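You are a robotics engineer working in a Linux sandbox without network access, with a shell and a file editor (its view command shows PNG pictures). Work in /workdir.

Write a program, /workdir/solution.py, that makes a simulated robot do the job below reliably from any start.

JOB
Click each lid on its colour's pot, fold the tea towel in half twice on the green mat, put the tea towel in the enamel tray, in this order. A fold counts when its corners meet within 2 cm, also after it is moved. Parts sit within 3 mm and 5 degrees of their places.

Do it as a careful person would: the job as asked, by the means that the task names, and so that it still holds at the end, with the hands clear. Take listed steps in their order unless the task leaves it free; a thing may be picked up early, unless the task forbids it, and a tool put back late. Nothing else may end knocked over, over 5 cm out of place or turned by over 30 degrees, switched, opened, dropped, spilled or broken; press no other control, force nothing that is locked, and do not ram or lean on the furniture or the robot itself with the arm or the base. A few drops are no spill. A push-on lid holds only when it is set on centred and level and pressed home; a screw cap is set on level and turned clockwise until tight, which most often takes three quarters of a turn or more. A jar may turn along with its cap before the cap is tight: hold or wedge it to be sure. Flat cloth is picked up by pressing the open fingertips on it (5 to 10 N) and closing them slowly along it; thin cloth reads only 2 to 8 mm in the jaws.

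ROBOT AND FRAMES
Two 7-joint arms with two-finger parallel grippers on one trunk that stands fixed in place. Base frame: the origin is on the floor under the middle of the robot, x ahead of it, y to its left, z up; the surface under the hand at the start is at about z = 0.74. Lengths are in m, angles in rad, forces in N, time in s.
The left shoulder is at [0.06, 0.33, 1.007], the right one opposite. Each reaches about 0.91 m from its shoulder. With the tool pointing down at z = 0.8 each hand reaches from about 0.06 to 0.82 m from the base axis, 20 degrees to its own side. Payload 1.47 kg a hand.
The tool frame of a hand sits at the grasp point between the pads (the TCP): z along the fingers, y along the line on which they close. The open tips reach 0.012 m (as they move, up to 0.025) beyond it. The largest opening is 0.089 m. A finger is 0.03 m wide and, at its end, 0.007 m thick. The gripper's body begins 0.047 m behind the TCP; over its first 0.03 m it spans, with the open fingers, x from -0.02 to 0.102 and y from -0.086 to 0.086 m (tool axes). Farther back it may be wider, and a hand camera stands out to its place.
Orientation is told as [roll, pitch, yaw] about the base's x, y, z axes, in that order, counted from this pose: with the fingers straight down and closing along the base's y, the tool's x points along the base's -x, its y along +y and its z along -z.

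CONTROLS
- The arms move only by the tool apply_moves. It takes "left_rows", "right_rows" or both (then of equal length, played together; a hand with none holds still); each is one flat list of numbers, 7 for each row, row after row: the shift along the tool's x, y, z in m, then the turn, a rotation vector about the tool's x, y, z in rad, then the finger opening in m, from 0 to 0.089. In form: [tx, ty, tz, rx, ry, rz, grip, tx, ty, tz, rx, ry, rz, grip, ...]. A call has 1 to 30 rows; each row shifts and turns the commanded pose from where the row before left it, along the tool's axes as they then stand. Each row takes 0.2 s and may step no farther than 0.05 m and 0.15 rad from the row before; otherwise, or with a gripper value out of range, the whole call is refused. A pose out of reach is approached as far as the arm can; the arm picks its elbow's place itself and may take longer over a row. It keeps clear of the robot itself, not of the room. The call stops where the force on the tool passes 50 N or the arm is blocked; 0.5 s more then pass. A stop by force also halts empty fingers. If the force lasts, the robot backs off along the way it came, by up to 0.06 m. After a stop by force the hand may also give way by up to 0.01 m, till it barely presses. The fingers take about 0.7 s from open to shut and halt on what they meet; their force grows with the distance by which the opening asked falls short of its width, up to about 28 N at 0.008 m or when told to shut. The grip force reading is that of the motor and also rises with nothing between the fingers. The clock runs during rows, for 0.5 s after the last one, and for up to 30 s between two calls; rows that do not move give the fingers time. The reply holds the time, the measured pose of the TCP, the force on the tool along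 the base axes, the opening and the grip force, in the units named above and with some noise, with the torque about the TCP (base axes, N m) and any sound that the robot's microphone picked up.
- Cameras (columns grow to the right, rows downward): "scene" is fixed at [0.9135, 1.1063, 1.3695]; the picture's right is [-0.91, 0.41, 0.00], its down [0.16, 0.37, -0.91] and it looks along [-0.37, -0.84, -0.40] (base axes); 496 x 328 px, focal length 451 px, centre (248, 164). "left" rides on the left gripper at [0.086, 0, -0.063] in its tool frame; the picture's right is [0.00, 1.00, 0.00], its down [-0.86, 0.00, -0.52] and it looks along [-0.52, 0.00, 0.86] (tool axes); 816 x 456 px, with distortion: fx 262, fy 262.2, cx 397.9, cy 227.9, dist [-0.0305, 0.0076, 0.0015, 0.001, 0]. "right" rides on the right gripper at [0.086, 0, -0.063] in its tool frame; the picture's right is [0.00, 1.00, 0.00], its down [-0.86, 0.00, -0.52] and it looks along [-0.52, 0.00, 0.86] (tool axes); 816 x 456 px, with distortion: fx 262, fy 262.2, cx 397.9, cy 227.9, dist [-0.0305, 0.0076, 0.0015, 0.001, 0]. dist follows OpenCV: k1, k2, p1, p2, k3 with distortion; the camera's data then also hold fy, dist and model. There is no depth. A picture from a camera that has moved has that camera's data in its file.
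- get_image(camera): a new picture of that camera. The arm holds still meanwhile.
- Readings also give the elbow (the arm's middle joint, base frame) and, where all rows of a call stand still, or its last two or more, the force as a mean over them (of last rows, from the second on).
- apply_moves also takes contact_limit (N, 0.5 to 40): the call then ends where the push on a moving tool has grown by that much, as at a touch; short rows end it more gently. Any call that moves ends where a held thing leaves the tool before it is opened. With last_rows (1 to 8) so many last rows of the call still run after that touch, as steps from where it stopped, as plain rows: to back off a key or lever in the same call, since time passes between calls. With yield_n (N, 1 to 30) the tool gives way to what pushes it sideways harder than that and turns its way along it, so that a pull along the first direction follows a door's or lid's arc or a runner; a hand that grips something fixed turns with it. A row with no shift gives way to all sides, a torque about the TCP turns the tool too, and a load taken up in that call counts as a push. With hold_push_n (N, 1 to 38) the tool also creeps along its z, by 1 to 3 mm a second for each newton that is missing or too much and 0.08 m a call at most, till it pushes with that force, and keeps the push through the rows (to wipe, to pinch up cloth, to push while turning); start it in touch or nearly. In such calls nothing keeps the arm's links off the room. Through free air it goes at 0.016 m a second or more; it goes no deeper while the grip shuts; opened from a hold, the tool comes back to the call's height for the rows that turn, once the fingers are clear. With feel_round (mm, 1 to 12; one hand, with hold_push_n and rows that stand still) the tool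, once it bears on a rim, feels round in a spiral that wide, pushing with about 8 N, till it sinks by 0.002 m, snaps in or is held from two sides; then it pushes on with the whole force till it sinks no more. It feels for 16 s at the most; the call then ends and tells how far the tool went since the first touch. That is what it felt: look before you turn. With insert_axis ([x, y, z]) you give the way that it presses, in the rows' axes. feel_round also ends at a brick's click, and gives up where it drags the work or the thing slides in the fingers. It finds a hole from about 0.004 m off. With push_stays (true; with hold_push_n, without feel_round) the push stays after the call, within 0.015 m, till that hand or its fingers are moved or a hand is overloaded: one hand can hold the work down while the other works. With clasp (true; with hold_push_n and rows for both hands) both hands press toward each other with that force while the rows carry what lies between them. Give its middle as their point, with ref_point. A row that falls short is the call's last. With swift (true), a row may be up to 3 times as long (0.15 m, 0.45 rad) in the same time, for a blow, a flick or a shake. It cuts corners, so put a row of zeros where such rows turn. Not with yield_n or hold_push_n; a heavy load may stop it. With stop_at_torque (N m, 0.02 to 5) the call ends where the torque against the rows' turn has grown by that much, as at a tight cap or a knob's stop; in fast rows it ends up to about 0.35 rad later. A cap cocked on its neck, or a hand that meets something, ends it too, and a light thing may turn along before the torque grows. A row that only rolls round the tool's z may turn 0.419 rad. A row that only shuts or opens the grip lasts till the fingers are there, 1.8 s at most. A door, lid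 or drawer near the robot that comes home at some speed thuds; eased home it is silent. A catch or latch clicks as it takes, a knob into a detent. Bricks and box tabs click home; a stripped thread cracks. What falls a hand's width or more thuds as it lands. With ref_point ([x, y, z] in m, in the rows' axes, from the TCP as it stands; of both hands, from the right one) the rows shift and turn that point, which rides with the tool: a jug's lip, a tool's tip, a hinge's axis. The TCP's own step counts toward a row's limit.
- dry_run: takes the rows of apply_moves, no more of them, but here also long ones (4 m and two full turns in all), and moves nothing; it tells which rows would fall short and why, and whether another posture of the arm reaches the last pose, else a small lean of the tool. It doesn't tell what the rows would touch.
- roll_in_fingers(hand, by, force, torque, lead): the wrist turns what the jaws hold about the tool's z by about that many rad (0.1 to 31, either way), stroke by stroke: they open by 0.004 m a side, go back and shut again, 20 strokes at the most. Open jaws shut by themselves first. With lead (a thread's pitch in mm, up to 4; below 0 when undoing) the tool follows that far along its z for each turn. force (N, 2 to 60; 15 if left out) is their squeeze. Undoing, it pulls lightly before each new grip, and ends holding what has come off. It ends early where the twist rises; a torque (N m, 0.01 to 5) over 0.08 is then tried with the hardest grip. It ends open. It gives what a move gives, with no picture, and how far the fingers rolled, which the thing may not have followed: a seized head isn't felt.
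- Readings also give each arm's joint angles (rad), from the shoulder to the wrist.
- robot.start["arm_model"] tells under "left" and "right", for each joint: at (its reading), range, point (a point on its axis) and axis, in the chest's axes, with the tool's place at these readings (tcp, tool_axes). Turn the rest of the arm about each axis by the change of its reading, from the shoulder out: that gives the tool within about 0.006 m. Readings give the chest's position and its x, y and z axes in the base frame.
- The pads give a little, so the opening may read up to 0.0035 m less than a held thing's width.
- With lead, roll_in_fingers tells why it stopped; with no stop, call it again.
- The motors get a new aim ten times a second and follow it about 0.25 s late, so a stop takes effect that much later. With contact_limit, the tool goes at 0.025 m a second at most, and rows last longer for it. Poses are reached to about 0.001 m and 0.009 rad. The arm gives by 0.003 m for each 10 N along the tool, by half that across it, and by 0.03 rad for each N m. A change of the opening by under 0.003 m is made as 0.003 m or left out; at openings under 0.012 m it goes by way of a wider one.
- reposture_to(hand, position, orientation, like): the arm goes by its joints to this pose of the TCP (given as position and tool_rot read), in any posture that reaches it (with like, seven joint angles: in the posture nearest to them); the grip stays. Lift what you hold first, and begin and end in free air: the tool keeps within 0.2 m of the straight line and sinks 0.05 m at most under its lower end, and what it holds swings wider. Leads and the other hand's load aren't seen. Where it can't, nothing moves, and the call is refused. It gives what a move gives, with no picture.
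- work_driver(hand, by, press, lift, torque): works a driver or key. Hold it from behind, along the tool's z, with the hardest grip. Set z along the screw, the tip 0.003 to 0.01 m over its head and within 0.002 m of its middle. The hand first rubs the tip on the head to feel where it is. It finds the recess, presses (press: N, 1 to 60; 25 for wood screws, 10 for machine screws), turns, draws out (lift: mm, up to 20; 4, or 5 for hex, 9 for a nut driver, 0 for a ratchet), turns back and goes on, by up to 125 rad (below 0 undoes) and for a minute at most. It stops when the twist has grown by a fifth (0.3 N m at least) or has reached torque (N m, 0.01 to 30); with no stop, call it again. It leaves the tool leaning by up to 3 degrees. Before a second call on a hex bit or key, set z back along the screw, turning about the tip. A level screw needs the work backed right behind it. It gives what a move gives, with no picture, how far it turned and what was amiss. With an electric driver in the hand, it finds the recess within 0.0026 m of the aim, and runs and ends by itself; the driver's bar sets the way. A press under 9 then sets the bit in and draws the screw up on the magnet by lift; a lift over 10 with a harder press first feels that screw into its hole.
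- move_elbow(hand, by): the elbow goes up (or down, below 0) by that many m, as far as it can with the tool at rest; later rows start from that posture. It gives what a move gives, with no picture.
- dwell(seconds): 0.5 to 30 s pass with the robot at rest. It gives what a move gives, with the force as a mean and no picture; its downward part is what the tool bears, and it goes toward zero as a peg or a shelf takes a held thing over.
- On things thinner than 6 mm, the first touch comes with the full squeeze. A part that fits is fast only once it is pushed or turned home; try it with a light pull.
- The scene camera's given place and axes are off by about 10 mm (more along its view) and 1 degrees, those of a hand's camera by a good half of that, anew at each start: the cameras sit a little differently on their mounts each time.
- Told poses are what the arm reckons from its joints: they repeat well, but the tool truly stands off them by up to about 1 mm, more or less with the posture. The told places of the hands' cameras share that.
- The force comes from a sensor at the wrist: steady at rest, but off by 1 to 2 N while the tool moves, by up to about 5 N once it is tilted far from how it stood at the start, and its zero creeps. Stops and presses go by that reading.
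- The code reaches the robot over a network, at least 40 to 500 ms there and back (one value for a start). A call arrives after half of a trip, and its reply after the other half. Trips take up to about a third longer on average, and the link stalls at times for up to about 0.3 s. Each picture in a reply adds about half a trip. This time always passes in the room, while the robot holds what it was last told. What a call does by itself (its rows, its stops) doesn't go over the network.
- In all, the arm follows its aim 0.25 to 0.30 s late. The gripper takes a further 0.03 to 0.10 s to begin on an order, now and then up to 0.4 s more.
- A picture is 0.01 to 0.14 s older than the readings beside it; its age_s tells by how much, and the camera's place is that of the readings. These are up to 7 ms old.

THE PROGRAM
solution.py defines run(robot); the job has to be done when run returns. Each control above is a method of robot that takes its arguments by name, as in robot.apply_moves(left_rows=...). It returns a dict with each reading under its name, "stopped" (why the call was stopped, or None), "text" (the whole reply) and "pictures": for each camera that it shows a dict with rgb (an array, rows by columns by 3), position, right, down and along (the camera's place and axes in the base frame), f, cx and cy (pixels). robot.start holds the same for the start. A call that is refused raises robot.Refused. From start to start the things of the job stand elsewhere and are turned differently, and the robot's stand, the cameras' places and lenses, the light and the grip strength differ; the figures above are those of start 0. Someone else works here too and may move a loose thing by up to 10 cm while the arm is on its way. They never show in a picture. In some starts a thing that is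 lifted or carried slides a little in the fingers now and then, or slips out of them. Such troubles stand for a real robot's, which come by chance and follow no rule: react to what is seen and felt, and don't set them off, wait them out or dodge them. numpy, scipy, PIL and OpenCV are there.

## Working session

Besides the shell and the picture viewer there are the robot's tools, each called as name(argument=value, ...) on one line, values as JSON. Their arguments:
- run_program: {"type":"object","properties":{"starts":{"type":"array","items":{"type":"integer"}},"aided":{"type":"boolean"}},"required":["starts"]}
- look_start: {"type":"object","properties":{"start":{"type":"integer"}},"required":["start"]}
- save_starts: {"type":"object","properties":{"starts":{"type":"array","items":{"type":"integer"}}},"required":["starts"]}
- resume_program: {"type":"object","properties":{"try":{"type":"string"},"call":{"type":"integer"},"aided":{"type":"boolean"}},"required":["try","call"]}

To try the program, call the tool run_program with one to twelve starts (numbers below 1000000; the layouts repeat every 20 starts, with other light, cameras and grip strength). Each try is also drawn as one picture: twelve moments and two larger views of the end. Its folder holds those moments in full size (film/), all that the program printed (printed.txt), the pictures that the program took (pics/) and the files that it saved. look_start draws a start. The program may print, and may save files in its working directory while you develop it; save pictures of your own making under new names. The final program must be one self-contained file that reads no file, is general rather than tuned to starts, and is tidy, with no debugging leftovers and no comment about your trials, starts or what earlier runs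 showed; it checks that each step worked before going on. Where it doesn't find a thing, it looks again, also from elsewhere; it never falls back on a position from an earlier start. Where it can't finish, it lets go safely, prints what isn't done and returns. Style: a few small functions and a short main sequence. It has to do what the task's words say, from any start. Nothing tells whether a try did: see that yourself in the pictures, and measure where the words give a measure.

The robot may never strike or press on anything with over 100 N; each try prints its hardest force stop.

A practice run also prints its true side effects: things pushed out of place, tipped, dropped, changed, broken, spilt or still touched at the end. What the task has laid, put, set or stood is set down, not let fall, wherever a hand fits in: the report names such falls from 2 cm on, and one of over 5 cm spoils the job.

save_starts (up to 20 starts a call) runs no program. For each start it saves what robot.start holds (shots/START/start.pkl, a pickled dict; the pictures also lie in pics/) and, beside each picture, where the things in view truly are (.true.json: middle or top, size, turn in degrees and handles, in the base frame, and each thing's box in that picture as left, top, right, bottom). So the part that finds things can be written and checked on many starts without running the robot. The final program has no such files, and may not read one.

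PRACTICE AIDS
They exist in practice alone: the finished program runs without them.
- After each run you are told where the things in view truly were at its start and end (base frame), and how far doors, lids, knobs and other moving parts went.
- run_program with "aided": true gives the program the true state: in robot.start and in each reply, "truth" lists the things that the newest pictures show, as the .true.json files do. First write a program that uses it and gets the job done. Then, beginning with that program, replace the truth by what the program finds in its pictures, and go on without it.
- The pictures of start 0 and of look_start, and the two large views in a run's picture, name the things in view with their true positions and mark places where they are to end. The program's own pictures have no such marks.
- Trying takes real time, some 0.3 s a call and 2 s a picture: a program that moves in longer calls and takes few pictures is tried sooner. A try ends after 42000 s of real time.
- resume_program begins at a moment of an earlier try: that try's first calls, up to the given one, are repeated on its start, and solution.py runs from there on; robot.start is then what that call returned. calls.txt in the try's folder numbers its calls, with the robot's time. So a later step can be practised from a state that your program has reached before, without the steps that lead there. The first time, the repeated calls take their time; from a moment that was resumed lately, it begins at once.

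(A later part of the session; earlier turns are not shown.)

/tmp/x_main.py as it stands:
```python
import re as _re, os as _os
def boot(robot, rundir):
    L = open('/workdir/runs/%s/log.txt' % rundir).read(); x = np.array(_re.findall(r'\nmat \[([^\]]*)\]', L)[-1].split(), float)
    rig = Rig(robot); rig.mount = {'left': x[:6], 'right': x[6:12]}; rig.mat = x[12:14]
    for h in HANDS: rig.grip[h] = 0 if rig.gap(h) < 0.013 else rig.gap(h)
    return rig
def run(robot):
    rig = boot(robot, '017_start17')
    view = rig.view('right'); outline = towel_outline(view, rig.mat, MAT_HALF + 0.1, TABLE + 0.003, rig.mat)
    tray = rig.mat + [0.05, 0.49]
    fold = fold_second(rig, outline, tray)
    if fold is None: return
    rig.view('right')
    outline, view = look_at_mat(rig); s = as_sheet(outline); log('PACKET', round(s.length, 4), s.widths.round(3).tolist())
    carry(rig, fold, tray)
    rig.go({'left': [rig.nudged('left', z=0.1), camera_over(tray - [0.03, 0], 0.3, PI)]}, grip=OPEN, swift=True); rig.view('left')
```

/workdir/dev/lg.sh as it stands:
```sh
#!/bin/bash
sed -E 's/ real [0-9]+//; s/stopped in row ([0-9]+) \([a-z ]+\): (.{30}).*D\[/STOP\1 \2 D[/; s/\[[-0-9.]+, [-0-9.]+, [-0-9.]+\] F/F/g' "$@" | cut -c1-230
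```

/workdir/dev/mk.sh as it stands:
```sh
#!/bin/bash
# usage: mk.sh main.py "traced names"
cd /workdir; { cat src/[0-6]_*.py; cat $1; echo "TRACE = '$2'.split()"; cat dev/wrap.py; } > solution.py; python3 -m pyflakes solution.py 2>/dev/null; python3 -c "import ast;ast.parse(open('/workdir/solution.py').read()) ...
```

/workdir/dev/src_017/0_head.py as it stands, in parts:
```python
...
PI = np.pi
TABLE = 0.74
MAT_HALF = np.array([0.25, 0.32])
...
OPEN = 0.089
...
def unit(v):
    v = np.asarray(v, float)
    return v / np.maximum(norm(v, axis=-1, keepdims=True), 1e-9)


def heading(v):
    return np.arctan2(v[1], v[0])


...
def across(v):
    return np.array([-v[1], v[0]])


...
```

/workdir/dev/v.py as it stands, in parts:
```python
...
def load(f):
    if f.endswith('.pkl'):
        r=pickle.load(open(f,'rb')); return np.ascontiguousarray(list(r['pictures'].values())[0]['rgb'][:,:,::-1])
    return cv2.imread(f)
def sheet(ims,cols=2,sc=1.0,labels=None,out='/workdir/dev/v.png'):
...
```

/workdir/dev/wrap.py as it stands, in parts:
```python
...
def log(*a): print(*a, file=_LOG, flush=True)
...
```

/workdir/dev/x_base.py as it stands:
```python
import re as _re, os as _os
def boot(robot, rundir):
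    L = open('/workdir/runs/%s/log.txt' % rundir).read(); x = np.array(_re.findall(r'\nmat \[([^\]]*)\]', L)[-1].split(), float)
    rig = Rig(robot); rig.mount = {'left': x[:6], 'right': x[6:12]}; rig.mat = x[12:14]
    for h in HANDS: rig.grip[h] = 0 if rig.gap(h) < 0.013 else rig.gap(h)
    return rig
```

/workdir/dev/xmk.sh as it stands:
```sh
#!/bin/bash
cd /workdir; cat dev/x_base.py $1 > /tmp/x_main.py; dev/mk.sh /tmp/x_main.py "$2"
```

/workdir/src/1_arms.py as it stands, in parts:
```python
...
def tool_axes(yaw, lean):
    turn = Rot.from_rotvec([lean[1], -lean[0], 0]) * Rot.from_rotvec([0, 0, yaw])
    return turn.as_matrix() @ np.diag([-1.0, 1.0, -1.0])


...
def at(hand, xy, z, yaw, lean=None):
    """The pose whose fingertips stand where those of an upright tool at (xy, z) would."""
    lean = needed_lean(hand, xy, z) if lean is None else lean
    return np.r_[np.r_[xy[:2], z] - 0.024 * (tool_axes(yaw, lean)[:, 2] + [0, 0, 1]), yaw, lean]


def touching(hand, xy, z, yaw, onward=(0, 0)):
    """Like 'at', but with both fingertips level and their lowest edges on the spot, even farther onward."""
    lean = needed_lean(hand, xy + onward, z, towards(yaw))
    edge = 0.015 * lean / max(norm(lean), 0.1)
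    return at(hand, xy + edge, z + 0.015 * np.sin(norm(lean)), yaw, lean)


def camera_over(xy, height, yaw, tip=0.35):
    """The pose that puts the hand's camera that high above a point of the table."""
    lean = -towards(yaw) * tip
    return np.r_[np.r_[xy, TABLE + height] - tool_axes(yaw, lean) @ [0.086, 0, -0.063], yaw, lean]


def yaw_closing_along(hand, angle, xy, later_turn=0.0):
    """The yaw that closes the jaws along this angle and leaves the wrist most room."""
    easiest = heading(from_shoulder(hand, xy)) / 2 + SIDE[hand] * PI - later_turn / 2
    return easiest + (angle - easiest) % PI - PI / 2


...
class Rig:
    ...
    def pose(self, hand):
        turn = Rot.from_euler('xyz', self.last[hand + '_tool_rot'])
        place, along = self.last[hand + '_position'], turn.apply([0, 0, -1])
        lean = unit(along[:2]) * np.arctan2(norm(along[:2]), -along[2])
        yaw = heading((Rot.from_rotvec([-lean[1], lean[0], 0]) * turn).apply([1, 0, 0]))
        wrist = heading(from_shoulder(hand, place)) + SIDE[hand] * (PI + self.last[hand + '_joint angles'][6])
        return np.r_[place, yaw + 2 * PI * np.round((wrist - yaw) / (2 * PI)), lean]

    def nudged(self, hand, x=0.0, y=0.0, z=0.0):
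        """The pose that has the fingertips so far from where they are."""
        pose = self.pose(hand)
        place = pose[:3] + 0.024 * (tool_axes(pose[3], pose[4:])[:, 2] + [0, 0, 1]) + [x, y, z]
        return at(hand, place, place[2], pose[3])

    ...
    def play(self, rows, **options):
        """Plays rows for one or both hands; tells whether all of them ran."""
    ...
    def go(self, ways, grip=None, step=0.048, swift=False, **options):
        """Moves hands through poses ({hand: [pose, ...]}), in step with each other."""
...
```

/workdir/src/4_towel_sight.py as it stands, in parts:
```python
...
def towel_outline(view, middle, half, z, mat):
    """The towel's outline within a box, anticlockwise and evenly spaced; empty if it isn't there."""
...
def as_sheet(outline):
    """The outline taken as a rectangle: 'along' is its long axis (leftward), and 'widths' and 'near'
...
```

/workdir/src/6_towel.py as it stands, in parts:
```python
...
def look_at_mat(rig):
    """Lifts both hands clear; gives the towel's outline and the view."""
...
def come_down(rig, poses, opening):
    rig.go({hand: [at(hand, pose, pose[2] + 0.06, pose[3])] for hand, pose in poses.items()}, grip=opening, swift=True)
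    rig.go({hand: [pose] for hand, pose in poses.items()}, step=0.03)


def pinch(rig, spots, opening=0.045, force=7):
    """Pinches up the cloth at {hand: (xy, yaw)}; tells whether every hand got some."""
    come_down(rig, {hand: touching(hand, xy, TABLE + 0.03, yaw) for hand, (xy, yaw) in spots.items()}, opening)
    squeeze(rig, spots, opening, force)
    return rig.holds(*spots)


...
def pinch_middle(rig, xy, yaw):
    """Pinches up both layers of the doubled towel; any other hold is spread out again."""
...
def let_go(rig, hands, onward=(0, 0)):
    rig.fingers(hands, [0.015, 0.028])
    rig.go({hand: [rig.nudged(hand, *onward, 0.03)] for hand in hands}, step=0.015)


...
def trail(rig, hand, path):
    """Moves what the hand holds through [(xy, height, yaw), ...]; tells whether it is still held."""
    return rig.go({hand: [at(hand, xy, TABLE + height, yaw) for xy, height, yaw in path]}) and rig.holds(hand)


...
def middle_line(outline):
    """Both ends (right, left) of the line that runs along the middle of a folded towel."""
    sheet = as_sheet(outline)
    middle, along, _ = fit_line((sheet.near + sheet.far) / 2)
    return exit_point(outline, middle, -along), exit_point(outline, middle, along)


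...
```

```bash
cd /workdir; for s in 0 1 9 14 17; do echo "=== 017 $s"; sed -n '/^> fold_first/,$p' runs/017_start$s/log.txt | grep -E "hold_push|open [01]|^> (fold|carry)|^[A-Z]|pinch_l" | sed -E 's/ real [0-9]+//; s/\[[-0-9.]+, [-0-9.]+, [-0-9.]+\] F/F/g' | cut -c1-230; done
```

```text
=== 017 0
> fold_first <(728, 2)>
  #74 t=177.9 l [0.4885, -0.002, 0.7659] F[-1.0, -0.1, 7.3] gap 0.0024 27.8 r [0.4983, -0.3899, 0.7665] F[-1.2, -0.7, 6.6] gap 0.0024 27.8 {'hold_push_n': 7} 
  #81 shot016_right [[0.387, -0.408, 0.764], [0.393, -0.001, 0.764], [0.386, 0.016, 0.746], [0.389, -0.409, 0.759]] open 0.49 d [5, 25, 407, 425, 424, 408]
STRIP 0.44 [0.154, 0.159, 0.16, 0.158, 0.158, 0.158, 0.158, 0.158, 0.158, 0.158, 0.16, 0.158, 0.158, 0.156, 0.156, 0.156, 0.156, 0.157, 0.158, 0.156, 0.15]
> fold_second <(591, 2)>
> pinch_layers right, [0.4549, -0.1985], -3.1463, 0.0600, 0.0027, 0.0055
  #84 t=199.2 r [0.4569, -0.1979, 0.7669] F[-0.5, -0.6, 9.6] gap 0.0036 28.3 {'hold_push_n': 10} 
< pinch_layers True
  #91 shot017_right [[0.414, -0.225, 0.75], [0.435, -0.189, 0.741], [0.419, -0.231, 0.741], [0.447, -0.234, 0.763]] open 0.25 d [36, 44, 42, 35, 11, 51]
PACKET 0.2284 [0.155, 0.155, 0.155, 0.158, 0.16, 0.16, 0.16, 0.159, 0.16, 0.16, 0.159, 0.16, 0.159, 0.158, 0.158, 0.158, 0.157, 0.157, 0.156, 0.156, 0.157]
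> carry <(371, 2)>, [0.5508, 0.2701]
> pinch_layers left, [0.4473, -0.0293], 3.3758, 0.0550, 0.0030, 0.0090
  #94 t=220.8 l [0.4489, -0.0311, 0.7675] F[0.6, 1.5, 9.7] gap 0.0032 27.3 {'hold_push_n': 10} 
< pinch_layers True
  #101 shot018_left [[0.495, 0.184, 0.763], [0.48, 0.159, 0.754], [0.48, 0.159, 0.76], [0.515, 0.173, 0.78]] open 0.26 d [28, 6, 30, 42, 29, 45]
=== 017 1
> fold_first <(763, 2)>
  #66 t=151.6 l [0.4917, -0.0016, 0.7649] F[-1.9, 1.2, 7.2] gap 0.0025 28.2 r [0.5006, -0.3926, 0.7663] F[-0.2, -0.1, 6.7] gap 0.0025 28.1 {'hold_push_n': 7} 
  #73 shot015_right [[0.384, 0.02, 0.741], [0.397, -0.398, 0.753], [0.38, -0.411, 0.762], [0.391, 0.013, 0.755]] open 0.52 d [17, 23, 418, 424, 431, 411]
STRIP 0.44 [0.16, 0.16, 0.16, 0.16, 0.158, 0.158, 0.159, 0.16, 0.16, 0.16, 0.162, 0.161, 0.161, 0.162, 0.16, 0.16, 0.159, 0.158, 0.156, 0.157, 0.154]
> fold_second <(598, 2)>
> pinch_layers right, [0.4537, -0.1973], -3.1447, 0.0600, 0.0027, 0.0055
  #76 t=176.8 r [0.4565, -0.1951, 0.7673] F[1.1, 1.5, 9.3] gap 0.0084 9.0 {'hold_push_n': 10} 
  #79 t=186.2 r [0.4567, -0.1965, 0.7669] F[0.0, -0.9, 10.4] gap 0.0072 7.0 {'hold_push_n': 10} 
  #82 t=195.4 r [0.4567, -0.1957, 0.7667] F[-1.6, 0.1, 12.3] gap 0.0065 8.1 {'hold_push_n': 10} 
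  #85 t=205.2 r [0.4566, -0.1962, 0.7668] F[-0.4, 0.2, 10.2] gap 0.0065 5.9 {'hold_push_n': 10} 
  #88 t=210.7 r [0.4571, -0.1965, 0.7667] F[-0.8, -1.8, 12.1] gap 0.0047 18.3 {'hold_push_n': 10} 
< pinch_layers False
=== 017 9
> fold_first <(743, 2)>
  #113 t=285.9 l [0.4788, -0.103, 0.7661] F[0.9, -0.2, 6.6] gap 0.0024 28.2 r [0.5035, -0.4943, 0.766] F[-2.2, -0.2, 8.6] gap 0.0024 27.8 {'hold_push_n': 7} 
  #120 shot019_right [[0.382, -0.516, 0.741], [0.381, -0.087, 0.743], [0.379, -0.086, 0.745], [0.381, -0.507, 0.747]] open 0.52 d [10, 3, 429, 421, 430, 420]
STRIP 0.4395 [0.157, 0.16, 0.159, 0.158, 0.16, 0.157, 0.158, 0.158, 0.158, 0.158, 0.158, 0.158, 0.158, 0.158, 0.158, 0.158, 0.157, 0.156, 0.156, 0.158, 0.16]
> fold_second <(592, 2)>
> pinch_layers right, [0.4507, -0.2989], -3.1442, 0.0600, 0.0027, 0.0055
  #123 t=307.8 r [0.4528, -0.2981, 0.7666] F[0.1, -1.0, 9.8] gap 0.0040 28.1 {'hold_push_n': 10} 
< pinch_layers True
  #130 shot020_right [[0.38, -0.324, 0.742], [0.384, -0.315, 0.741], [0.382, -0.288, 0.741], [0.391, -0.326, 0.749]] open 0.25 d [13, 27, 9, 39, 36, 15]
PACKET 0.2263 [0.157, 0.156, 0.158, 0.158, 0.157, 0.157, 0.156, 0.158, 0.158, 0.158, 0.158, 0.158, 0.157, 0.158, 0.158, 0.158, 0.158, 0.158, 0.158, 0.159, 0.158]
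> carry <(377, 2)>, [0.6492, 0.1701]
> pinch_layers left, [0.4474, -0.127], 3.1890, 0.0550, 0.0030, 0.0090
  #133 t=328.1 l [0.4497, -0.1306, 0.7681] F[0.4, -1.7, 8.8] gap 0.0115 27.3 {'hold_push_n': 10} 
  #136 t=332.8 l [0.4493, -0.1314, 0.7685] F[-1.2, -0.8, 10.0] gap 0.0091 28.5 {'hold_push_n': 10} 
< pinch_layers True
  #143 shot021_left [[0.594, 0.068, 0.76], [0.586, 0.074, 0.755], [0.591, 0.07, 0.754], [0.577, 0.093, 0.763]] open 0.27 d [30, 6, 11, 28, 7, 22]
=== 017 14
> fold_first <(738, 2)>
  #108 t=292.1 l [0.6441, 0.0508, 0.7658] F[-0.5, -1.2, 6.4] gap 0.0024 26.5 r [0.6447, -0.3371, 0.7666] F[-1.5, 0.4, 7.8] gap 0.0048 3.3 {'hold_push_n': 7} 
  #115 shot019_right [[0.535, 0.071, 0.745], [0.541, -0.351, 0.758], [0.534, -0.361, 0.755], [0.548, 0.049, 0.759]] open 0.51 d [29, 12, 422, 410, 432, 400]
STRIP 0.4416 [0.16, 0.158, 0.158, 0.158, 0.158, 0.16, 0.16, 0.158, 0.158, 0.158, 0.16, 0.16, 0.16, 0.16, 0.159, 0.158, 0.158, 0.158, 0.158, 0.157, 0.15]
> fold_second <(597, 2)>
> pinch_layers right, [0.6043, -0.15], -3.1515, 0.0600, 0.0027, 0.0055
  #118 t=324.0 r [0.607, -0.1505, 0.767] F[0.0, -0.2, 10.9] gap 0.0080 6.1 {'hold_push_n': 10} 
< pinch_layers True
  #125 shot020_right [[0.539, -0.177, 0.741], [0.549, -0.177, 0.748], [0.532, -0.184, 0.741], [0.55, -0.11, 0.741]] open 0.26 d [67, 19, 12, 76, 9, 67]
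PACKET 0.2306 [0.155, 0.158, 0.159, 0.162, 0.166, 0.166, 0.164, 0.163, 0.162, 0.162, 0.162, 0.16, 0.16, 0.16, 0.16, 0.16, 0.16, 0.16, 0.161, 0.16, 0.159]
> carry <(377, 2)>, [0.8003, 0.3196]
> pinch_layers left, [0.5968, 0.0122], 3.1601, 0.0550, 0.0030, 0.0090
  #128 t=347.0 l [0.6011, 0.0128, 0.7681] F[-0.1, 2.1, 10.3] gap 0.0035 27.1 {'hold_push_n': 10} 
< pinch_layers True
  #135 shot021_left [[0.74, 0.217, 0.754], [0.747, 0.226, 0.767], [0.731, 0.228, 0.759], [0.739, 0.271, 0.754]] open 0.26 d [54, 18, 17, 44, 15, 47]
=== 017 17
> fold_first <(750, 2)>
  #46 t=111.7 l [0.4982, -0.0109, 0.766] F[-0.5, -0.1, 7.7] gap 0.0024 27.6 r [0.497, -0.3955, 0.7661] F[-0.9, -0.9, 6.4] gap 0.0024 28.0 {'hold_push_n': 7} 
  #53 shot013_right [[0.38, 0.02, 0.745], [0.38, -0.406, 0.742], [0.381, -0.417, 0.741], [0.383, 0.018, 0.743]] open 0.51 d [4, 11, 426, 435, 437, 424]
STRIP 0.438 [0.154, 0.158, 0.156, 0.156, 0.156, 0.156, 0.156, 0.156, 0.158, 0.159, 0.16, 0.16, 0.158, 0.158, 0.158, 0.158, 0.158, 0.158, 0.158, 0.16, 0.158]
> fold_second <(593, 2)>
> pinch_layers right, [0.4507, -0.1947], -3.1424, 0.0600, 0.0027, 0.0055
  #56 t=137.4 r [0.4539, -0.1932, 0.7668] F[0.4, 2.4, 9.5] gap 0.0112 28.2 {'hold_push_n': 10} 
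  #59 t=148.1 r [0.4539, -0.1931, 0.7666] F[-1.1, 0.1, 10.2] gap 0.0048 5.7 {'hold_push_n': 10} 
< pinch_layers True
  #66 shot014_right [[0.393, -0.213, 0.741], [0.393, -0.223, 0.742], [0.402, -0.255, 0.741], [0.402, -0.219, 0.741]] open 0.27 d [10, 33, 10, 36, 42, 9]
PACKET 0.2402 [0.148, 0.153, 0.156, 0.157, 0.159, 0.158, 0.159, 0.159, 0.159, 0.158, 0.156, 0.157, 0.158, 0.158, 0.157, 0.157, 0.155, 0.154, 0.155, 0.154, 0.154]
> carry <(385, 2)>, [0.4982, 0.2733]
> pinch_layers left, [0.4428, -0.0267], 3.2551, 0.0550, 0.0030, 0.0090
  #69 t=169.3 l [0.444, -0.0309, 0.7687] F[0.0, -1.7, 9.2] gap 0.0084 22.0 {'hold_push_n': 10} 
< pinch_layers True
  #76 shot015_left [[0.416, 0.193, 0.754], [0.401, 0.205, 0.754], [0.418, 0.157, 0.754], [0.417, 0.193, 0.756]] open 0.27 d [2, 50, 19, 36, 36, 20]
```

```bash
cd /workdir; cat dev/v.py dev/crop.py dev/t_zoom.py; cat shots/0/pics/000_scene.true.json | python3 -c "
import json,sys
d=json.load(sys.stdin)
d=d if isinstance(d,list) else d.get('things',d)
for x in d: print(x)
" | cut -c1-600
```

```text
import sys, pickle, cv2, numpy as np
def load(f):
    if f.endswith('.pkl'):
        r=pickle.load(open(f,'rb')); return np.ascontiguousarray(list(r['pictures'].values())[0]['rgb'][:,:,::-1])
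    return cv2.imread(f)
def sheet(ims,cols=2,sc=1.0,labels=None,out='/workdir/dev/v.png'):
    h=max(i.shape[0] for i in ims); w=max(i.shape[1] for i in ims); o=[]
    for k,i in enumerate(ims):
        c=np.zeros((h,w,3),np.uint8); c[:i.shape[0],:i.shape[1]]=i
        c=cv2.resize(c,None,fx=sc,fy=sc,interpolation=cv2.INTER_AREA if sc<1 else cv2.INTER_CUBIC)
        if labels: cv2.putText(c,labels[k],(4,14),0,0.45,(0,0,255),1,cv2.LINE_AA)
        o.append(c)
    while len(o)%cols: o.append(np.zeros_like(o[0]))
    cv2.imwrite(out,np.vstack([np.hstack(o[i:i+cols]) for i in range(0,len(o),cols)]))
if __name__=='__main__':
    fs=sys.argv[3:]
    sheet([load(f) for f in fs],int(sys.argv[1]),float(sys.argv[2]),[f.replace('runs/','').replace('.pkl','').replace('.png','') for f in fs])
import sys; sys.path.insert(0,'dev')
from v import *
x0,y0,x1,y1=map(int,sys.argv[3].split(',')); fs=sys.argv[4:]
sheet([load(f)[y0:y1,x0:x1] for f in fs],int(sys.argv[1]),float(sys.argv[2]),[f.replace('runs/','').replace('.pkl','') for f in fs])
import sys; sys.path.insert(0,'dev')
from t_pair import *
ims=[]
for spec in sys.argv[1:]:
    d,n=spec.split(':')
    for f,v,mat,T in looks('runs/'+d):
        if int(re.findall(r'shot(\d+)',f)[0])!=int(n): continue
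        C=np.array(T['own_corners']); done=[]
        for p in C:
            if any(norm(p[:2]-q)<0.08 for q in done): continue
            m=C[norm(C[:,:2]-p[:2],axis=1)<0.08,:2].mean(0); done.append(m)
            res=0.0005; lo=m-0.06; im=np.ascontiguousarray(v.read(v.rgb,grid(lo,lo+0.12-1e-6,res),0.743).astype(np.uint8)[:,:,::-1])
            px=lambda p:tuple(int(round(a)) for a in ((np.array(p[:2])-lo)/res)[::-1])
            tx=[]
            for k,q in enumerate(C):
                g=v.place[:2]+(q[:2]-v.place[:2])*(v.place[2]-0.743)/(v.place[2]-q[2])
                cv2.circle(im,px(g),4,(255,0,255) if k<2 else (255,255,0),1); tx.append((px(g),'%d:%d'%(k,(q[2]-0.74)*1000)))
            im=np.ascontiguousarray(im[::-1,::-1]); cv2.putText(im,spec[4:],(4,16),0,0.5,(0,0,255),1,cv2.LINE_AA)
            for (a,b),t in tx: cv2.putText(im,t,(240-a+6,240-b+4),0,0.42,(255,0,0),1,cv2.LINE_AA)
            ims.append(im)
    if spec.endswith('+'): pass
sheet(ims,7,1.0)
{'name': 'pot lid', 'centre': [0.307, 0.209, 0.757], 'size': [0.042, 0.042, 0.016], 'yaw': -90.0, 'tilt': 0, 'foot_top_z': [0.749, 0.765], 'box': [307, 209, 323, 221]}
{'name': 'pot lid', 'centre': [0.296, 0.409, 0.757], 'size': [0.042, 0.042, 0.016], 'yaw': -54.0, 'tilt': 0, 'foot_top_z': [0.749, 0.765], 'box': [356, 245, 375, 261]}
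{'name': 'pot lid', 'centre': [0.307, 0.147, 0.757], 'size': [0.042, 0.042, 0.016], 'yaw': -90.0, 'tilt': 0, 'foot_top_z': [0.749, 0.765], 'box': [295, 199, 311, 211]}
{'name': 'pot lid', 'centre': [0.307, 0.27, 0.757], 'size': [0.042, 0.042, 0.016], 'yaw': -90.0, 'tilt': 0, 'foot_top_z': [0.749, 0.765], 'box': [319, 219, 336, 233]}
{'name': 'pot lid', 'centre': [0.307, 0.332, 0.757], 'size': [0.042, 0.042, 0.016], 'yaw': -90.0, 'tilt': 0, 'foot_top_z': [0.749, 0.765], 'box': [333, 230, 351, 245]}
{'name': 'tea towel', 'centre': [0.379, -0.346, 0.761], 'corners': [[0.265, -0.348, 0.761], [0.397, -0.486, 0.756], [0.48, -0.362, 0.755], [0.322, -0.202, 0.741]], 'top_z': 0.803, 'own_corners': [[0.412, -0.306, 0.741], [0.424, -0.482, 0.745], [0.39, -0.353, 0.796], [0.312, -0.227, 0.741]], 'lies_open': 0.25, 'box': [188, 135, 252, 166]}
{'name': 'green mat', 'top': [0.5, -0.22, 0.74], 'size': [0.64, 0.5], 'yaw': 90.0}
{'name': 'enamel tray', 'top': [0.55, 0.27, 0.753], 'size': [0.29, 0.224], 'yaw': -90.0}
{'name': 'finger paint set', 'centre': [0.385, 0.27, 0.769], 'size': [0.29, 0.056, 0.04], 'yaw': -90.0, 'tilt': 0, 'foot_top_z': [0.749, 0.789], 'box': [266, 199, 345, 269]}
{'name': 'finger paint board', 'centre': [0.475, 0.27, 0.744], 'size': [0.32, 0.4, 0.009], 'yaw': -90.0, 'tilt': 0, 'foot_top_z': [0.74, 0.749], 'box': [172, 202, 377, 310]}
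{'name': 'enamel tray', 'centre': [0.55, 0.27, 0.761], 'size': [0.3, 0.235, 0.025], 'yaw': -90.0, 'tilt': 0, 'foot_top_z': [0.749, 0.774], 'box': [177, 205, 316, 300]}
```

```bash
cd /workdir; cat >> dev/x_base.py <<'EOF'
def corners(rig, tag, hand='right'):
    T = [x for x in rig.last.get('truth') or [] if x['name'] == 'tea towel']
    if T:
        C = np.array(T[0]['own_corners']); p = rig.pose(hand)
        log('C', tag, np.round(1e3 * (C - [p[0], p[1], 0.74])).astype(int).tolist(), 'max', int(1e3 * max(norm(a - b) for a in C for b in C)))
def variant(n):
    for k in range(n):
        try: _os.mkdir('/workdir/dev/lock/%d' % k); return k
        except FileExistsError: pass
    return n - 1
def wait(rig, hand, n=5):
    rig.play({hand: [[0] * 6 + [rig.grip[hand]]] * n})
EOF
cat > dev/x1.py <<'EOF'
def run(robot):
    rig = boot(robot, '017_start17')
    view = rig.view('right'); outline = towel_outline(view, rig.mat, MAT_HALF + 0.1, TABLE + 0.003, rig.mat)
    tray = rig.mat + [0.05, 0.49]
    right, left = middle_line(outline)
    middle, turn = (right + left) / 2, PI / 2 - heading(left - right)
    yaw = yaw_closing_along('right', heading(left - right), middle, turn)
    if not pinch_middle(rig, middle, yaw): return
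    corners(rig, 'pinched')
    x = middle[0]; Y = rig.mat[1]
    def path(*steps, step=0.048):
        rig.go({'right': [at('right', (x, Y + y), TABLE + h, yaw + turn) for y, h in steps]}, step=step)
    def side():
        rig.view('left')
    # left hand watches from the +y side
    rig.go({'left': [at('left', (x - 0.02, Y + 0.47), 0.93, PI / 2, np.array([0, -0.55]))]}, swift=True)
    path((0.024, 0.15)); corners(rig, 'h15')
    path((0.024, 0.20)); corners(rig, 'h20')
    path((0.024, 0.27)); wait(rig, 'right'); corners(rig, 'hang'); side()
    path((-0.13, 0.25), (-0.11, 0.232), (0.02, 0.185)); corners(rig, 'touch')
    path((0.23, 0.055), (0.26, 0.034)); corners(rig, 'land A'); side()
    # again, slowly and shaken
    path((0.2, 0.15), (0.0, 0.27), (-0.13, 0.27))
    rig.play({'right': [[0, 0, 0.04 * (-1) ** (k + 1), 0, 0, 0, 0] for k in range(6)]}); wait(rig, 'right'); corners(rig, 'hang2')
    path((-0.11, 0.232), (0.02, 0.185), (0.23, 0.055), (0.26, 0.034), step=0.025); corners(rig, 'land B')
    # the other way round, then back without leaving the mat
    path((0.2, 0.15), (0.2, 0.27)); wait(rig, 'right', 3); corners(rig, 'hang3')
    path((0.18, 0.232), (0.05, 0.185), (-0.08, 0.1), (-0.13, 0.1)); corners(rig, 'land C')
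    path((-0.13, 0.19), (0.05, 0.185), (0.23, 0.055), (0.26, 0.034)); corners(rig, 'land D'); side()
    let_go(rig, ['right']); corners(rig, 'released')
    outline, view = look_at_mat(rig); s = as_sheet(outline); log('PACKET', round(s.length, 4), s.widths.round(3).tolist())
    right, left = middle_line(outline); log('ends', right, left)
    spot = left - 0.012 * unit(left - right)
    lyaw = yaw_closing_along('left', heading(across(left - right)), spot)
    pinch(rig, {'left': (spot, lyaw)}, 0.06, 10); corners(rig, 'carry pinch', 'left')
    trail(rig, 'left', [(spot + [0, 0.01], 0.06, lyaw)]); corners(rig, 'carry lift', 'left')
    rig.go({'right': [camera_over(rig.mat + [0, 0.1], 0.3, -PI / 2 - 0.3, 0.1)]}, swift=True); rig.view('right')
    steps = (-0.16, 0.1), (0.04, 0.1), (0.085, 0.065), (0.11, 0.047)
    trail(rig, 'left', [(tray + [0, y], height, lyaw) for y, height in steps]); corners(rig, 'tray', 'left')
    let_go(rig, ['left']); corners(rig, 'tray free', 'left')
    rig.go({'left': [rig.nudged('left', z=0.1), camera_over(tray - [0.03, 0], 0.3, PI)]}, grip=OPEN, swift=True); rig.view('left')
EOF
dev/xmk.sh dev/x1.py ""
```

```text
(no output)
```

resume_program(try="021_start17", call=71, aided=true)

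```text
start 17: the program ran to its end; ended at 258 s after 38 calls; force stops 0; side effects: none; picture: runs/027_start17/film.png
truly, at the start (base frame, m): pot lid middle [0.257, 0.208, 0.757], turned -90.0 degrees; pot lid middle [0.261, 0.44, 0.754], turned -105.0 degrees; pot lid middle [0.247, 0.117, 0.757], turned 129.0 degrees; pot lid middle [0.257, 0.27, 0.757], turned -90.0 degrees; pot lid middle [0.257, 0.332, 0.757], turned -90.0 degrees; tea towel middle [0.331, -0.399, 0.759], its own corners [[0.323, -0.362, 0.741], [0.451, -0.472, 0.743], [0.372, -0.424, 0.793], [0.21, -0.346, 0.741]], 25% lying open; green mat top [0.45, -0.22, 0.74], turned 90.0 degrees; enamel tray top [0.5, 0.27, 0.753], turned -90.0 degrees; drying rack middle [0.53, 0.615, 0.754], turned -90.0 degrees; enamel tray middle [0.5, 0.27, 0.761], turned -90.0 degrees
truly, at the end (base frame, m): pot lid middle [0.257, 0.209, 0.757], turned -90.0 degrees; pot lid middle [0.261, 0.44, 0.754], turned -105.0 degrees; pot lid middle [0.247, 0.117, 0.757], turned 129.0 degrees; pot lid middle [0.257, 0.27, 0.757], turned -90.0 degrees; pot lid middle [0.257, 0.332, 0.757], turned -90.0 degrees; tea towel middle [0.493, 0.276, 0.763], its own corners [[0.477, 0.195, 0.754], [0.39, 0.199, 0.754], [0.416, 0.152, 0.754], [0.439, 0.185, 0.754]], 25% lying open; green mat top [0.45, -0.22, 0.74], turned 90.0 degrees; enamel tray top [0.5, 0.27, 0.753], turned -90.0 degrees; finger paint set middle [0.335, 0.27, 0.769], turned -90.0 degrees; finger paint board middle [0.425, 0.27, 0.744], turned -90.0 degrees; enamel tray middle [0.5, 0.27, 0.761], turned -90.0 degrees; drying rack middle [0.53, 0.615, 0.754], turned -90.0 degrees
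```

```bash
cd /workdir; grep -E "^C |hold_push|PACKET|ends|Trace|Error" runs/027_start17/log.txt | cut -c1-220; python3 dev/v.py 2 0.9 runs/027_start17/shot00[2-7]*.pkl
```

```text
  #4 t=188.8 real 151 r [0.4537, -0.1941, 0.7669] [0.0, 0.01, -3.14] F[-1.5, 1.2, 11.2] gap 0.0089 28.2 {'hold_push_n': 10}  D[9, 20, 366, 388, 384, 370] Z[3, 1, 1, 2]
C pinched [[-88, 163, 2], [-75, -176, 1], [-63, -195, 1], [-78, 168, 2]] max 363
C h15 [[-100, 84, 2], [-85, -106, 1], [-76, -126, 1], [-91, 90, 2]] max 216
C h20 [[-92, 3, 2], [-86, -38, 1], [-79, -67, 1], [-84, 11, 1]] max 78
C hang [[-64, 25, 62], [-82, -10, 60], [-66, -12, 25], [-66, 3, 55]] max 52
C touch [[-86, -12, 1], [-96, -60, 1], [-74, -102, 1], [-72, -64, 1]] max 90
C land A [[-94, -158, 1], [-90, -175, 1], [-62, -212, 1], [-66, -178, 1]] max 62
C hang2 [[-59, 22, 60], [-80, -6, 59], [-62, -19, 21], [-63, -3, 52]] max 56
C land B [[-90, -158, 1], [-92, -173, 1], [-64, -210, 1], [-69, -177, 1]] max 58
C hang3 [[-66, 15, 62], [-82, -20, 60], [-63, -34, 23], [-65, -10, 53]] max 62
C land C [[-95, 134, 14], [-104, 124, 10], [-70, 179, 1], [-79, 147, 6]] max 65
C land D [[-95, -155, 1], [-93, -171, 1], [-62, -179, 1], [-70, -176, 1]] max 40
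C released [[-93, -150, 1], [-92, -166, 1], [-60, -173, 1], [-68, -171, 1]] max 40
PACKET 0.2418 [0.162, 0.168, 0.167, 0.164, 0.164, 0.162, 0.162, 0.161, 0.161, 0.16, 0.162, 0.16, 0.16, 0.158, 0.158, 0.158, 0.158, 0.157, 0.158, 0.157, 0.155]
ends [ 0.43541312 -0.14049098] [0.44835415 0.09537097]
  #30 t=244.3 real 122 l [0.4511, 0.0812, 0.7671] [-0.01, 0.0, 1.52] F[-0.3, 0.1, 10.9] gap 0.0043 27.9 {'hold_push_n': 10}  D[35, 35, 17, 9, 44, 25] Z[1, 1, 1, 1]
C carry pinch [[-95, -174, 1], [-94, -191, 1], [-61, -203, 1], [-69, -198, 1]] max 44
C carry lift [[-89, -174, 1], [-89, -191, 1], [-57, -204, 1], [-65, -199, 1]] max 43
C tray [[-23, -188, 14], [-109, -184, 14], [-84, -231, 14], [-61, -198, 14]] max 86
C tray free [[-22, -188, 14], [-109, -184, 14], [-83, -231, 14], [-60, -198, 14]] max 87
```

View /workdir/dev/v.png

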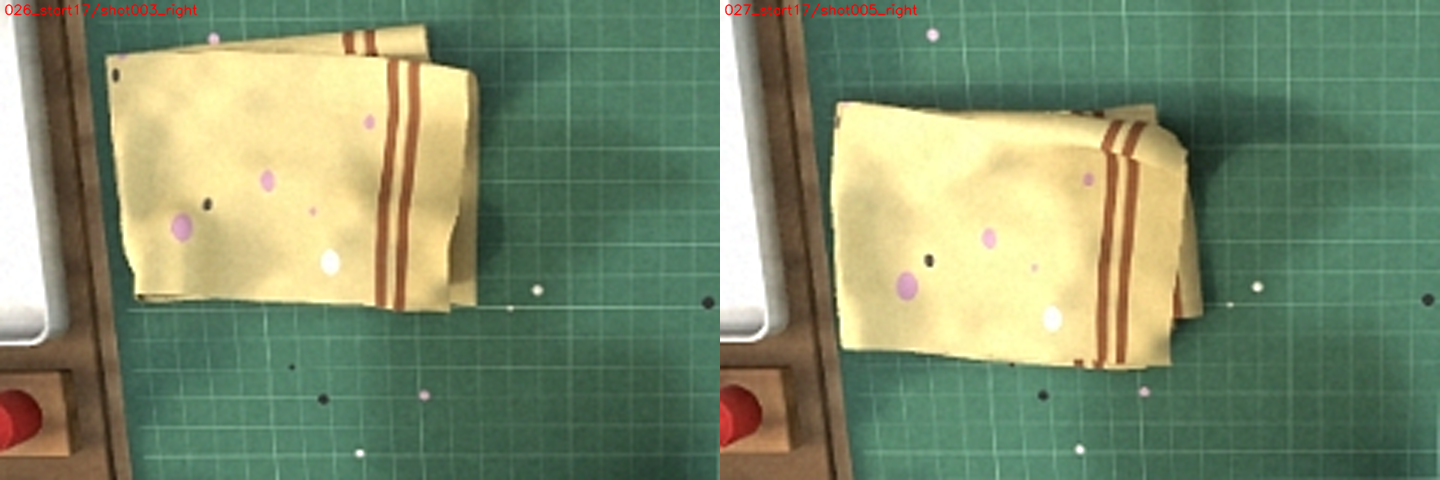

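```bash
cd /workdir; which gcc cc g++ clang tcc; tail -22 runs/026_start17/calls.txt | cut -c1-150; python3 dev/crop.py 2 3 200,110,440,270 runs/026_start17/shot003_right.pkl runs/027_start17/shot005_right.pkl
```

```text
72 175.7 s get_image
73 178.8 s apply_moves
74 180.4 s apply_moves
75 191.5 s apply_moves
76 193.1 s apply_moves
77 198.2 s apply_moves
78 201.1 s apply_moves
79 202.7 s apply_moves
80 203.1 s get_image
81 205.4 s apply_moves
82 205.9 s get_image
83 207.7 s apply_moves
84 209.3 s apply_moves
85 217.2 s apply_moves
86 218.9 s apply_moves
87 220.5 s apply_moves
88 224.7 s apply_moves
89 227.8 s apply_moves
90 229.4 s apply_moves
91 231.0 s apply_moves
92 232.8 s apply_moves
93 233.2 s get_imagewhich: no gcc in (/usr/local/sbin:/usr/local/bin:/usr/sbin:/usr/bin:/sbin:/bin)
which: no cc in (/usr/local/sbin:/usr/local/bin:/usr/sbin:/usr/bin:/sbin:/bin)
which: no g++ in (/usr/local/sbin:/usr/local/bin:/usr/sbin:/usr/bin:/sbin:/bin)
which: no clang in (/usr/local/sbin:/usr/local/bin:/usr/sbin:/usr/bin:/sbin:/bin)
which: no tcc in (/usr/local/sbin:/usr/local/bin:/usr/sbin:/usr/bin:/sbin:/bin)
```

View /workdir/dev/v.png

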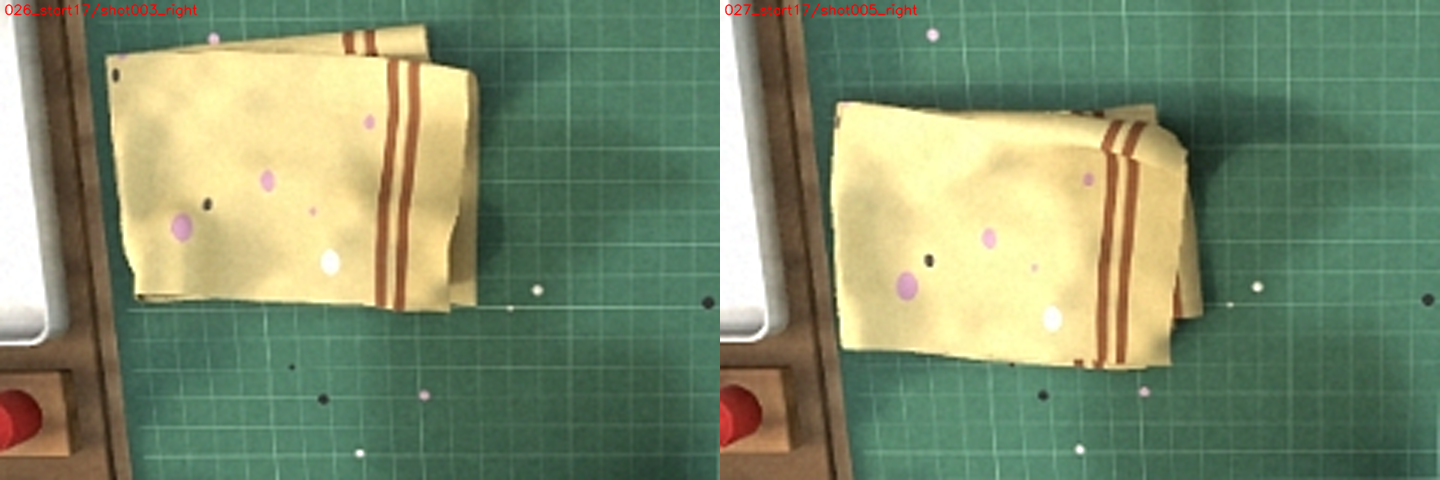

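```bash
cd /workdir; cat >> dev/x_base.py <<'EOF'
def true_corners(rig):
    return np.array([x for x in rig.last['truth'] if x['name'] == 'tea towel'][0]['own_corners'])
def narrow(rig, hand, start, end, force, bias=np.zeros(2), n=8):
    pose = rig.pose(hand)
    gaps = np.r_[[start] * 3, np.linspace(start, end, n + 1)[1:], end]
    path = np.c_[np.outer(gaps / 2, bias), -0.0115 * (gaps / 0.085) ** 3] @ tool_axes(pose[3], pose[4:])
    path[1::2, 0] += 0.0002
    rig.grip[hand] = end
    rig.play({hand: np.c_[np.diff(path, axis=0), np.zeros((len(gaps) - 1, 3)), gaps[1:]]}, hold_push_n=force)
def square_up(rig, hand, tip, inward, depth, ends, floor=TABLE, force=4):
    yaw = yaw_closing_along(hand, heading(across(inward)), tip)
    come_down(rig, {hand: touching(hand, tip + (depth - 0.015) * inward, floor + 0.018, yaw)}, 0.085)
    gap = 0.085
    for end in ends:
        narrow(rig, hand, gap, end, force, n=max(2, int((gap - end) / 0.005))); gap = end; corners(rig, 'narrowed %.3f' % end, hand)
    rig.go({hand: [rig.pose(hand) + [0, 0, 0.002, 0, 0, 0], rig.pose(hand) + [0, 0, 0.05, 0, 0, 0]]}, grip=gap + 0.008)
    corners(rig, 'squared', hand)
EOF
cat > dev/x1.py <<'EOF'
def run(robot):
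    rig = boot(robot, '017_start17')
    view = rig.view('right'); outline = towel_outline(view, rig.mat, MAT_HALF + 0.1, TABLE + 0.003, rig.mat)
    tray = rig.mat + [0.05, 0.49]
    C = true_corners(rig)[:, :2]
    square_up(rig, 'right', C.mean(0), unit([1, 1]), 0.022, (0.05, 0.036))
    outline, view = look_at_mat(rig); s = as_sheet(outline); log('PACKET', round(s.length, 4), s.widths.round(3).tolist())
    right, left = middle_line(outline); log('ends', right, left)
    along = unit(left - right)
    lyaw = yaw_closing_along('left', heading(along), left)
    # one finger stays on the packet, the other sweeps the fold up against it
    come_down(rig, {'left': touching('left', left - 0.010 * along, TABLE + 0.024, lyaw)}, 0.06)
    narrow(rig, 'left', 0.06, 0.014, 8, bias=along, n=9); corners(rig, 'swept', 'left')
    rig.grip['left'] = 0; rig.play({'left': [[0.0002 * (-1) ** k, 0, 0, 0, 0, 0, 0] for k in range(4)]}, hold_push_n=8); corners(rig, 'carry pinch', 'left')
    spot = rig.pose('left')[:2]
    trail(rig, 'left', [(spot, 0.07, lyaw), (spot - [0, 0.08], 0.27, lyaw)]); corners(rig, 'hang', 'left')
    turn = PI / 2 - heading(along); end = tray + [0.02, 0.115]
    trail(rig, 'left', [(end - [0, b], h + 0.013, lyaw + turn) for b, h in ((0.26, 0.27), (0.25, 0.235), (0.2, 0.19), (0.03, 0.06), (0, 0.036))]); corners(rig, 'tray', 'left')
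    let_go(rig, ['left']); corners(rig, 'tray free', 'left')
    rig.go({'left': [rig.nudged('left', z=0.1), camera_over(tray - [0.03, 0], 0.3, PI)]}, grip=OPEN, swift=True); rig.view('left')
EOF
dev/xmk.sh dev/x1.py ""
```

```text
(no output)
```

resume_program(try="026_start17", call=82, aided=true)

```text
start 17: the program ran to its end; ended at 242 s after 18 calls; force stops 1, the hardest at 198 N; side effects: none; picture: runs/028_start17/film.png
truly, at the start (base frame, m): pot lid middle [0.257, 0.208, 0.757], turned -90.0 degrees; pot lid middle [0.261, 0.44, 0.754], turned -105.0 degrees; pot lid middle [0.247, 0.117, 0.757], turned 129.0 degrees; pot lid middle [0.257, 0.27, 0.757], turned -90.0 degrees; pot lid middle [0.257, 0.332, 0.757], turned -90.0 degrees; tea towel middle [0.331, -0.399, 0.759], its own corners [[0.323, -0.362, 0.741], [0.451, -0.472, 0.743], [0.372, -0.424, 0.793], [0.21, -0.346, 0.741]], 25% lying open; green mat top [0.45, -0.22, 0.74], turned 90.0 degrees; enamel tray top [0.5, 0.27, 0.753], turned -90.0 degrees; drying rack middle [0.53, 0.615, 0.754], turned -90.0 degrees; enamel tray middle [0.5, 0.27, 0.761], turned -90.0 degrees
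truly, at the end (base frame, m): pot lid middle [0.257, 0.208, 0.757], turned -90.0 degrees; pot lid middle [0.261, 0.44, 0.754], turned -105.0 degrees; pot lid middle [0.247, 0.117, 0.757], turned 129.0 degrees; pot lid middle [0.257, 0.27, 0.757], turned -90.0 degrees; pot lid middle [0.257, 0.332, 0.757], turned -90.0 degrees; tea towel middle [0.482, -0.026, 0.744], its own corners [[0.415, -0.122, 0.741], [0.403, -0.128, 0.745], [0.402, -0.138, 0.741], [0.424, -0.128, 0.741]], 27% lying open; green mat top [0.45, -0.22, 0.74], turned 90.0 degrees; enamel tray top [0.501, 0.234, 0.753], turned -90.0 degrees; finger paint set middle [0.335, 0.27, 0.769], turned -90.0 degrees; finger paint board middle [0.425, 0.27, 0.744], turned -90.0 degrees; enamel tray middle [0.501, 0.234, 0.761], turned -90.0 degrees; drying rack middle [0.53, 0.615, 0.754], turned -90.0 degrees
```

```bash
cd /workdir; dev/lg.sh runs/028_start17/log.txt; python3 dev/v.py 2 0.9 runs/028_start17/shot00[2-7]*.pkl
```

```text
  #1 shot001_right [[0.415, -0.122, 0.741], [0.397, -0.123, 0.741], [0.401, -0.14, 0.741], [0.426, -0.13, 0.741]] open 0.27 d [13, 17, 18, 26, 22, 29]
  #2 t=208.5 r [0.4133, -0.1219, 0.8189] F[-0.1, 0.7, 0.3] gap 0.0848 0.0   D[13, 17, 18, 26, 22, 29] Z[1, 1, 1, 1]
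  #3 t=210.1 r [0.4144, -0.1253, 0.7559] F[0.3, -0.2, 0.0] gap 0.0848 0.1   D[13, 17, 18, 26, 22, 29] Z[1, 1, 1, 1]
  #4 t=213.4 r [0.4157, -0.1241, 0.7631] F[1.0, 1.3, 3.7] gap 0.0488 0.1 {'hold_push_n': 4}  D[13, 11, 10, 23, 21, 18] Z[2, 4, 1, 1]
C narrowed 0.050 [[-1, 2, 2], [-8, -6, 4], [-10, -17, 1], [10, -5, 1]] max 23
  #5 t=215.6 r [0.4155, -0.1242, 0.7647] F[0.4, 0.5, 3.4] gap 0.0343 0.6 {'hold_push_n': 4}  D[8, 15, 14, 24, 20, 21] Z[4, 14, 3, 2]
C narrowed 0.036 [[1, 4, 4], [-10, 2, 14], [-15, -8, 3], [8, -1, 2]] max 24
  #6 t=217.2 r [0.4142, -0.1254, 0.8131] F[0.1, -0.2, -0.4] gap 0.0444 0.0   D[10, 10, 13, 24, 20, 21] Z[1, 5, 1, 1]
C squared [[1, 3, 1], [-11, -3, 5], [-12, -13, 1], [10, -3, 1]] max 24
  #7 t=219.0 l [0.3481, 0.2828, 1.0202] F[0.2, -0.1, -0.2] gap 0.0888 0.0 r [0.4017, -0.2177, 1.1498] F[-0.4, -0.3, -0.7] gap 0.0888 0.1   D[10, 10, 13, 24, 20, 21] Z[1, 5, 1, 1]
  #8 shot002_right [[0.415, -0.122, 0.741], [0.403, -0.128, 0.745], [0.402, -0.138, 0.741], [0.424, -0.128, 0.741]] open 0.27 d [10, 10, 13, 24, 20, 21]
PACKET 0.2305 [0.161, 0.172, 0.169, 0.168, 0.168, 0.165, 0.166, 0.166, 0.166, 0.166, 0.164, 0.164, 0.164, 0.163, 0.16, 0.165, 0.162, 0.157, 0.158, 0.156, 0.157]
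ends [ 0.48594839 -0.13870458] [0.48344902 0.0894289 ]
  #9 t=221.2 l [0.4852, 0.0784, 0.8248] F[0.9, -0.5, 0.7] gap 0.0600 0.1   D[10, 10, 13, 24, 20, 21] Z[1, 5, 1, 1]
  #10 t=223.0 l [0.4861, 0.0758, 0.784] F[-8.7, 2.0, 38.7] gap 0.0640 11.1   D[10, 10, 13, 24, 20, 21] Z[1, 5, 1, 1]
  #11 t=226.4 l [0.484, 0.0596, 0.7912] F[-1.0, 3.8, 8.1] gap 0.0144 1.5 {'hold_push_n': 8}  D[10, 10, 13, 24, 20, 21] Z[1, 5, 1, 1]
C swept [[-69, -182, 1], [-81, -188, 5], [-82, -198, 1], [-60, -188, 1]] max 24
  #12 t=228.3 l [0.4828, 0.0576, 0.7763] F[-0.1, -0.1, 0.2] gap 0.0000 22.3 {'hold_push_n': 8}  D[10, 10, 13, 24, 20, 21] Z[1, 5, 1, 1]
C carry pinch [[-68, -180, 1], [-80, -186, 5], [-81, -196, 1], [-59, -186, 1]] max 24
  #13 t=231.2 l [0.4835, -0.0228, 1.0092] F[0.1, -0.1, 0.0] gap 0.0000 22.5   D[10, 10, 13, 24, 20, 21] Z[1, 5, 1, 1]
C hang [[-68, -99, 1], [-80, -105, 5], [-81, -115, 1], [-60, -105, 1]] max 24
  #14 t=235.0 l [0.5165, 0.3782, 0.798] F[-0.1, 0.2, 0.7] gap 0.0000 22.0  STOP13 the force on the tool passed i D[10, 10, 13, 24, 20, 21] Z[1, 5, 1, 1]
C tray [[-101, -500, 1], [-113, -506, 5], [-114, -516, 1], [-92, -506, 1]] max 24
  #15 t=237.5 l [0.5168, 0.3777, 0.7989] F[0.0, -0.4, 0.0] gap 0.0281 0.0   D[10, 10, 13, 24, 20, 21] Z[1, 5, 1, 1]
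  #16 t=239.1 l [0.5165, 0.3776, 0.8288] F[0.0, -0.2, 0.0] gap 0.0281 0.2   D[10, 10, 13, 24, 20, 21] Z[1, 5, 1, 1]
C tray free [[-101, -500, 1], [-113, -506, 5], [-114, -516, 1], [-92, -506, 1]] max 24
  #17 t=240.6 l [0.4094, 0.2728, 0.9512] F[-0.2, -0.6, -0.2] gap 0.0883 0.2   D[10, 10, 13, 24, 20, 21] Z[1, 5, 1, 1]
  #18 shot003_left [[0.415, -0.122, 0.741], [0.403, -0.128, 0.745], [0.402, -0.138, 0.741], [0.424, -0.128, 0.741]] open 0.27 d [10, 10, 13, 24, 20, 21]
```

View /workdir/dev/v.png

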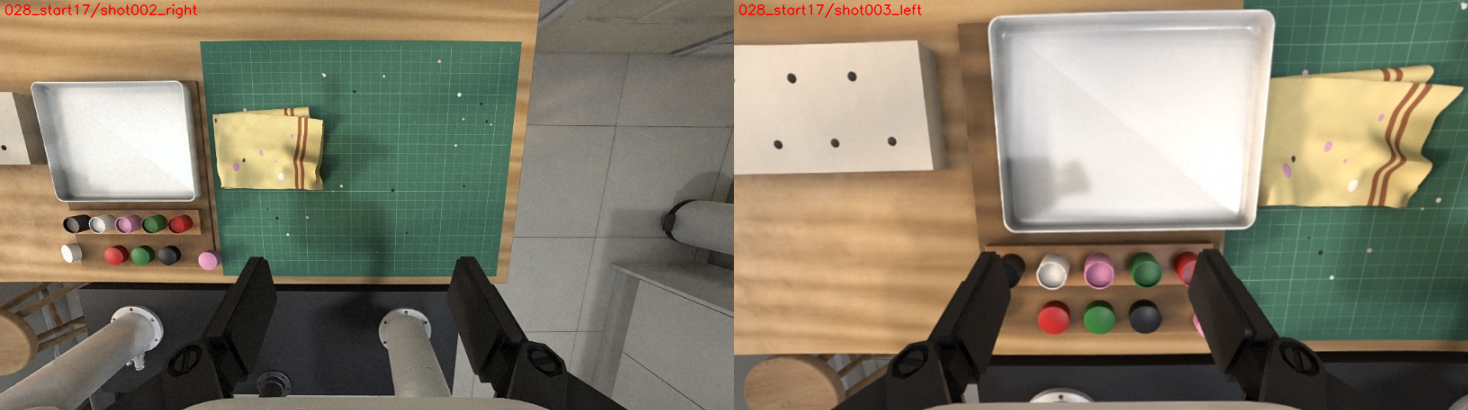

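```bash
cd /workdir; python3 - <<'EOF'
import sys; sys.path.insert(0,'dev')
from v import *
a=load('runs/028_start17/shot003_left.pkl')[50:250,570:816]
b=load('runs/027_start17/shot007_left.pkl')[50:250,270:540]
c=load('runs/027_start17/shot003_left.pkl')[0:100,290:480]
d=load('runs/027_start17/shot006_right.pkl')[0:150,260:480]
sheet([a,b,c,d],2,3.2)
EOF
```

```text
(no output)
```

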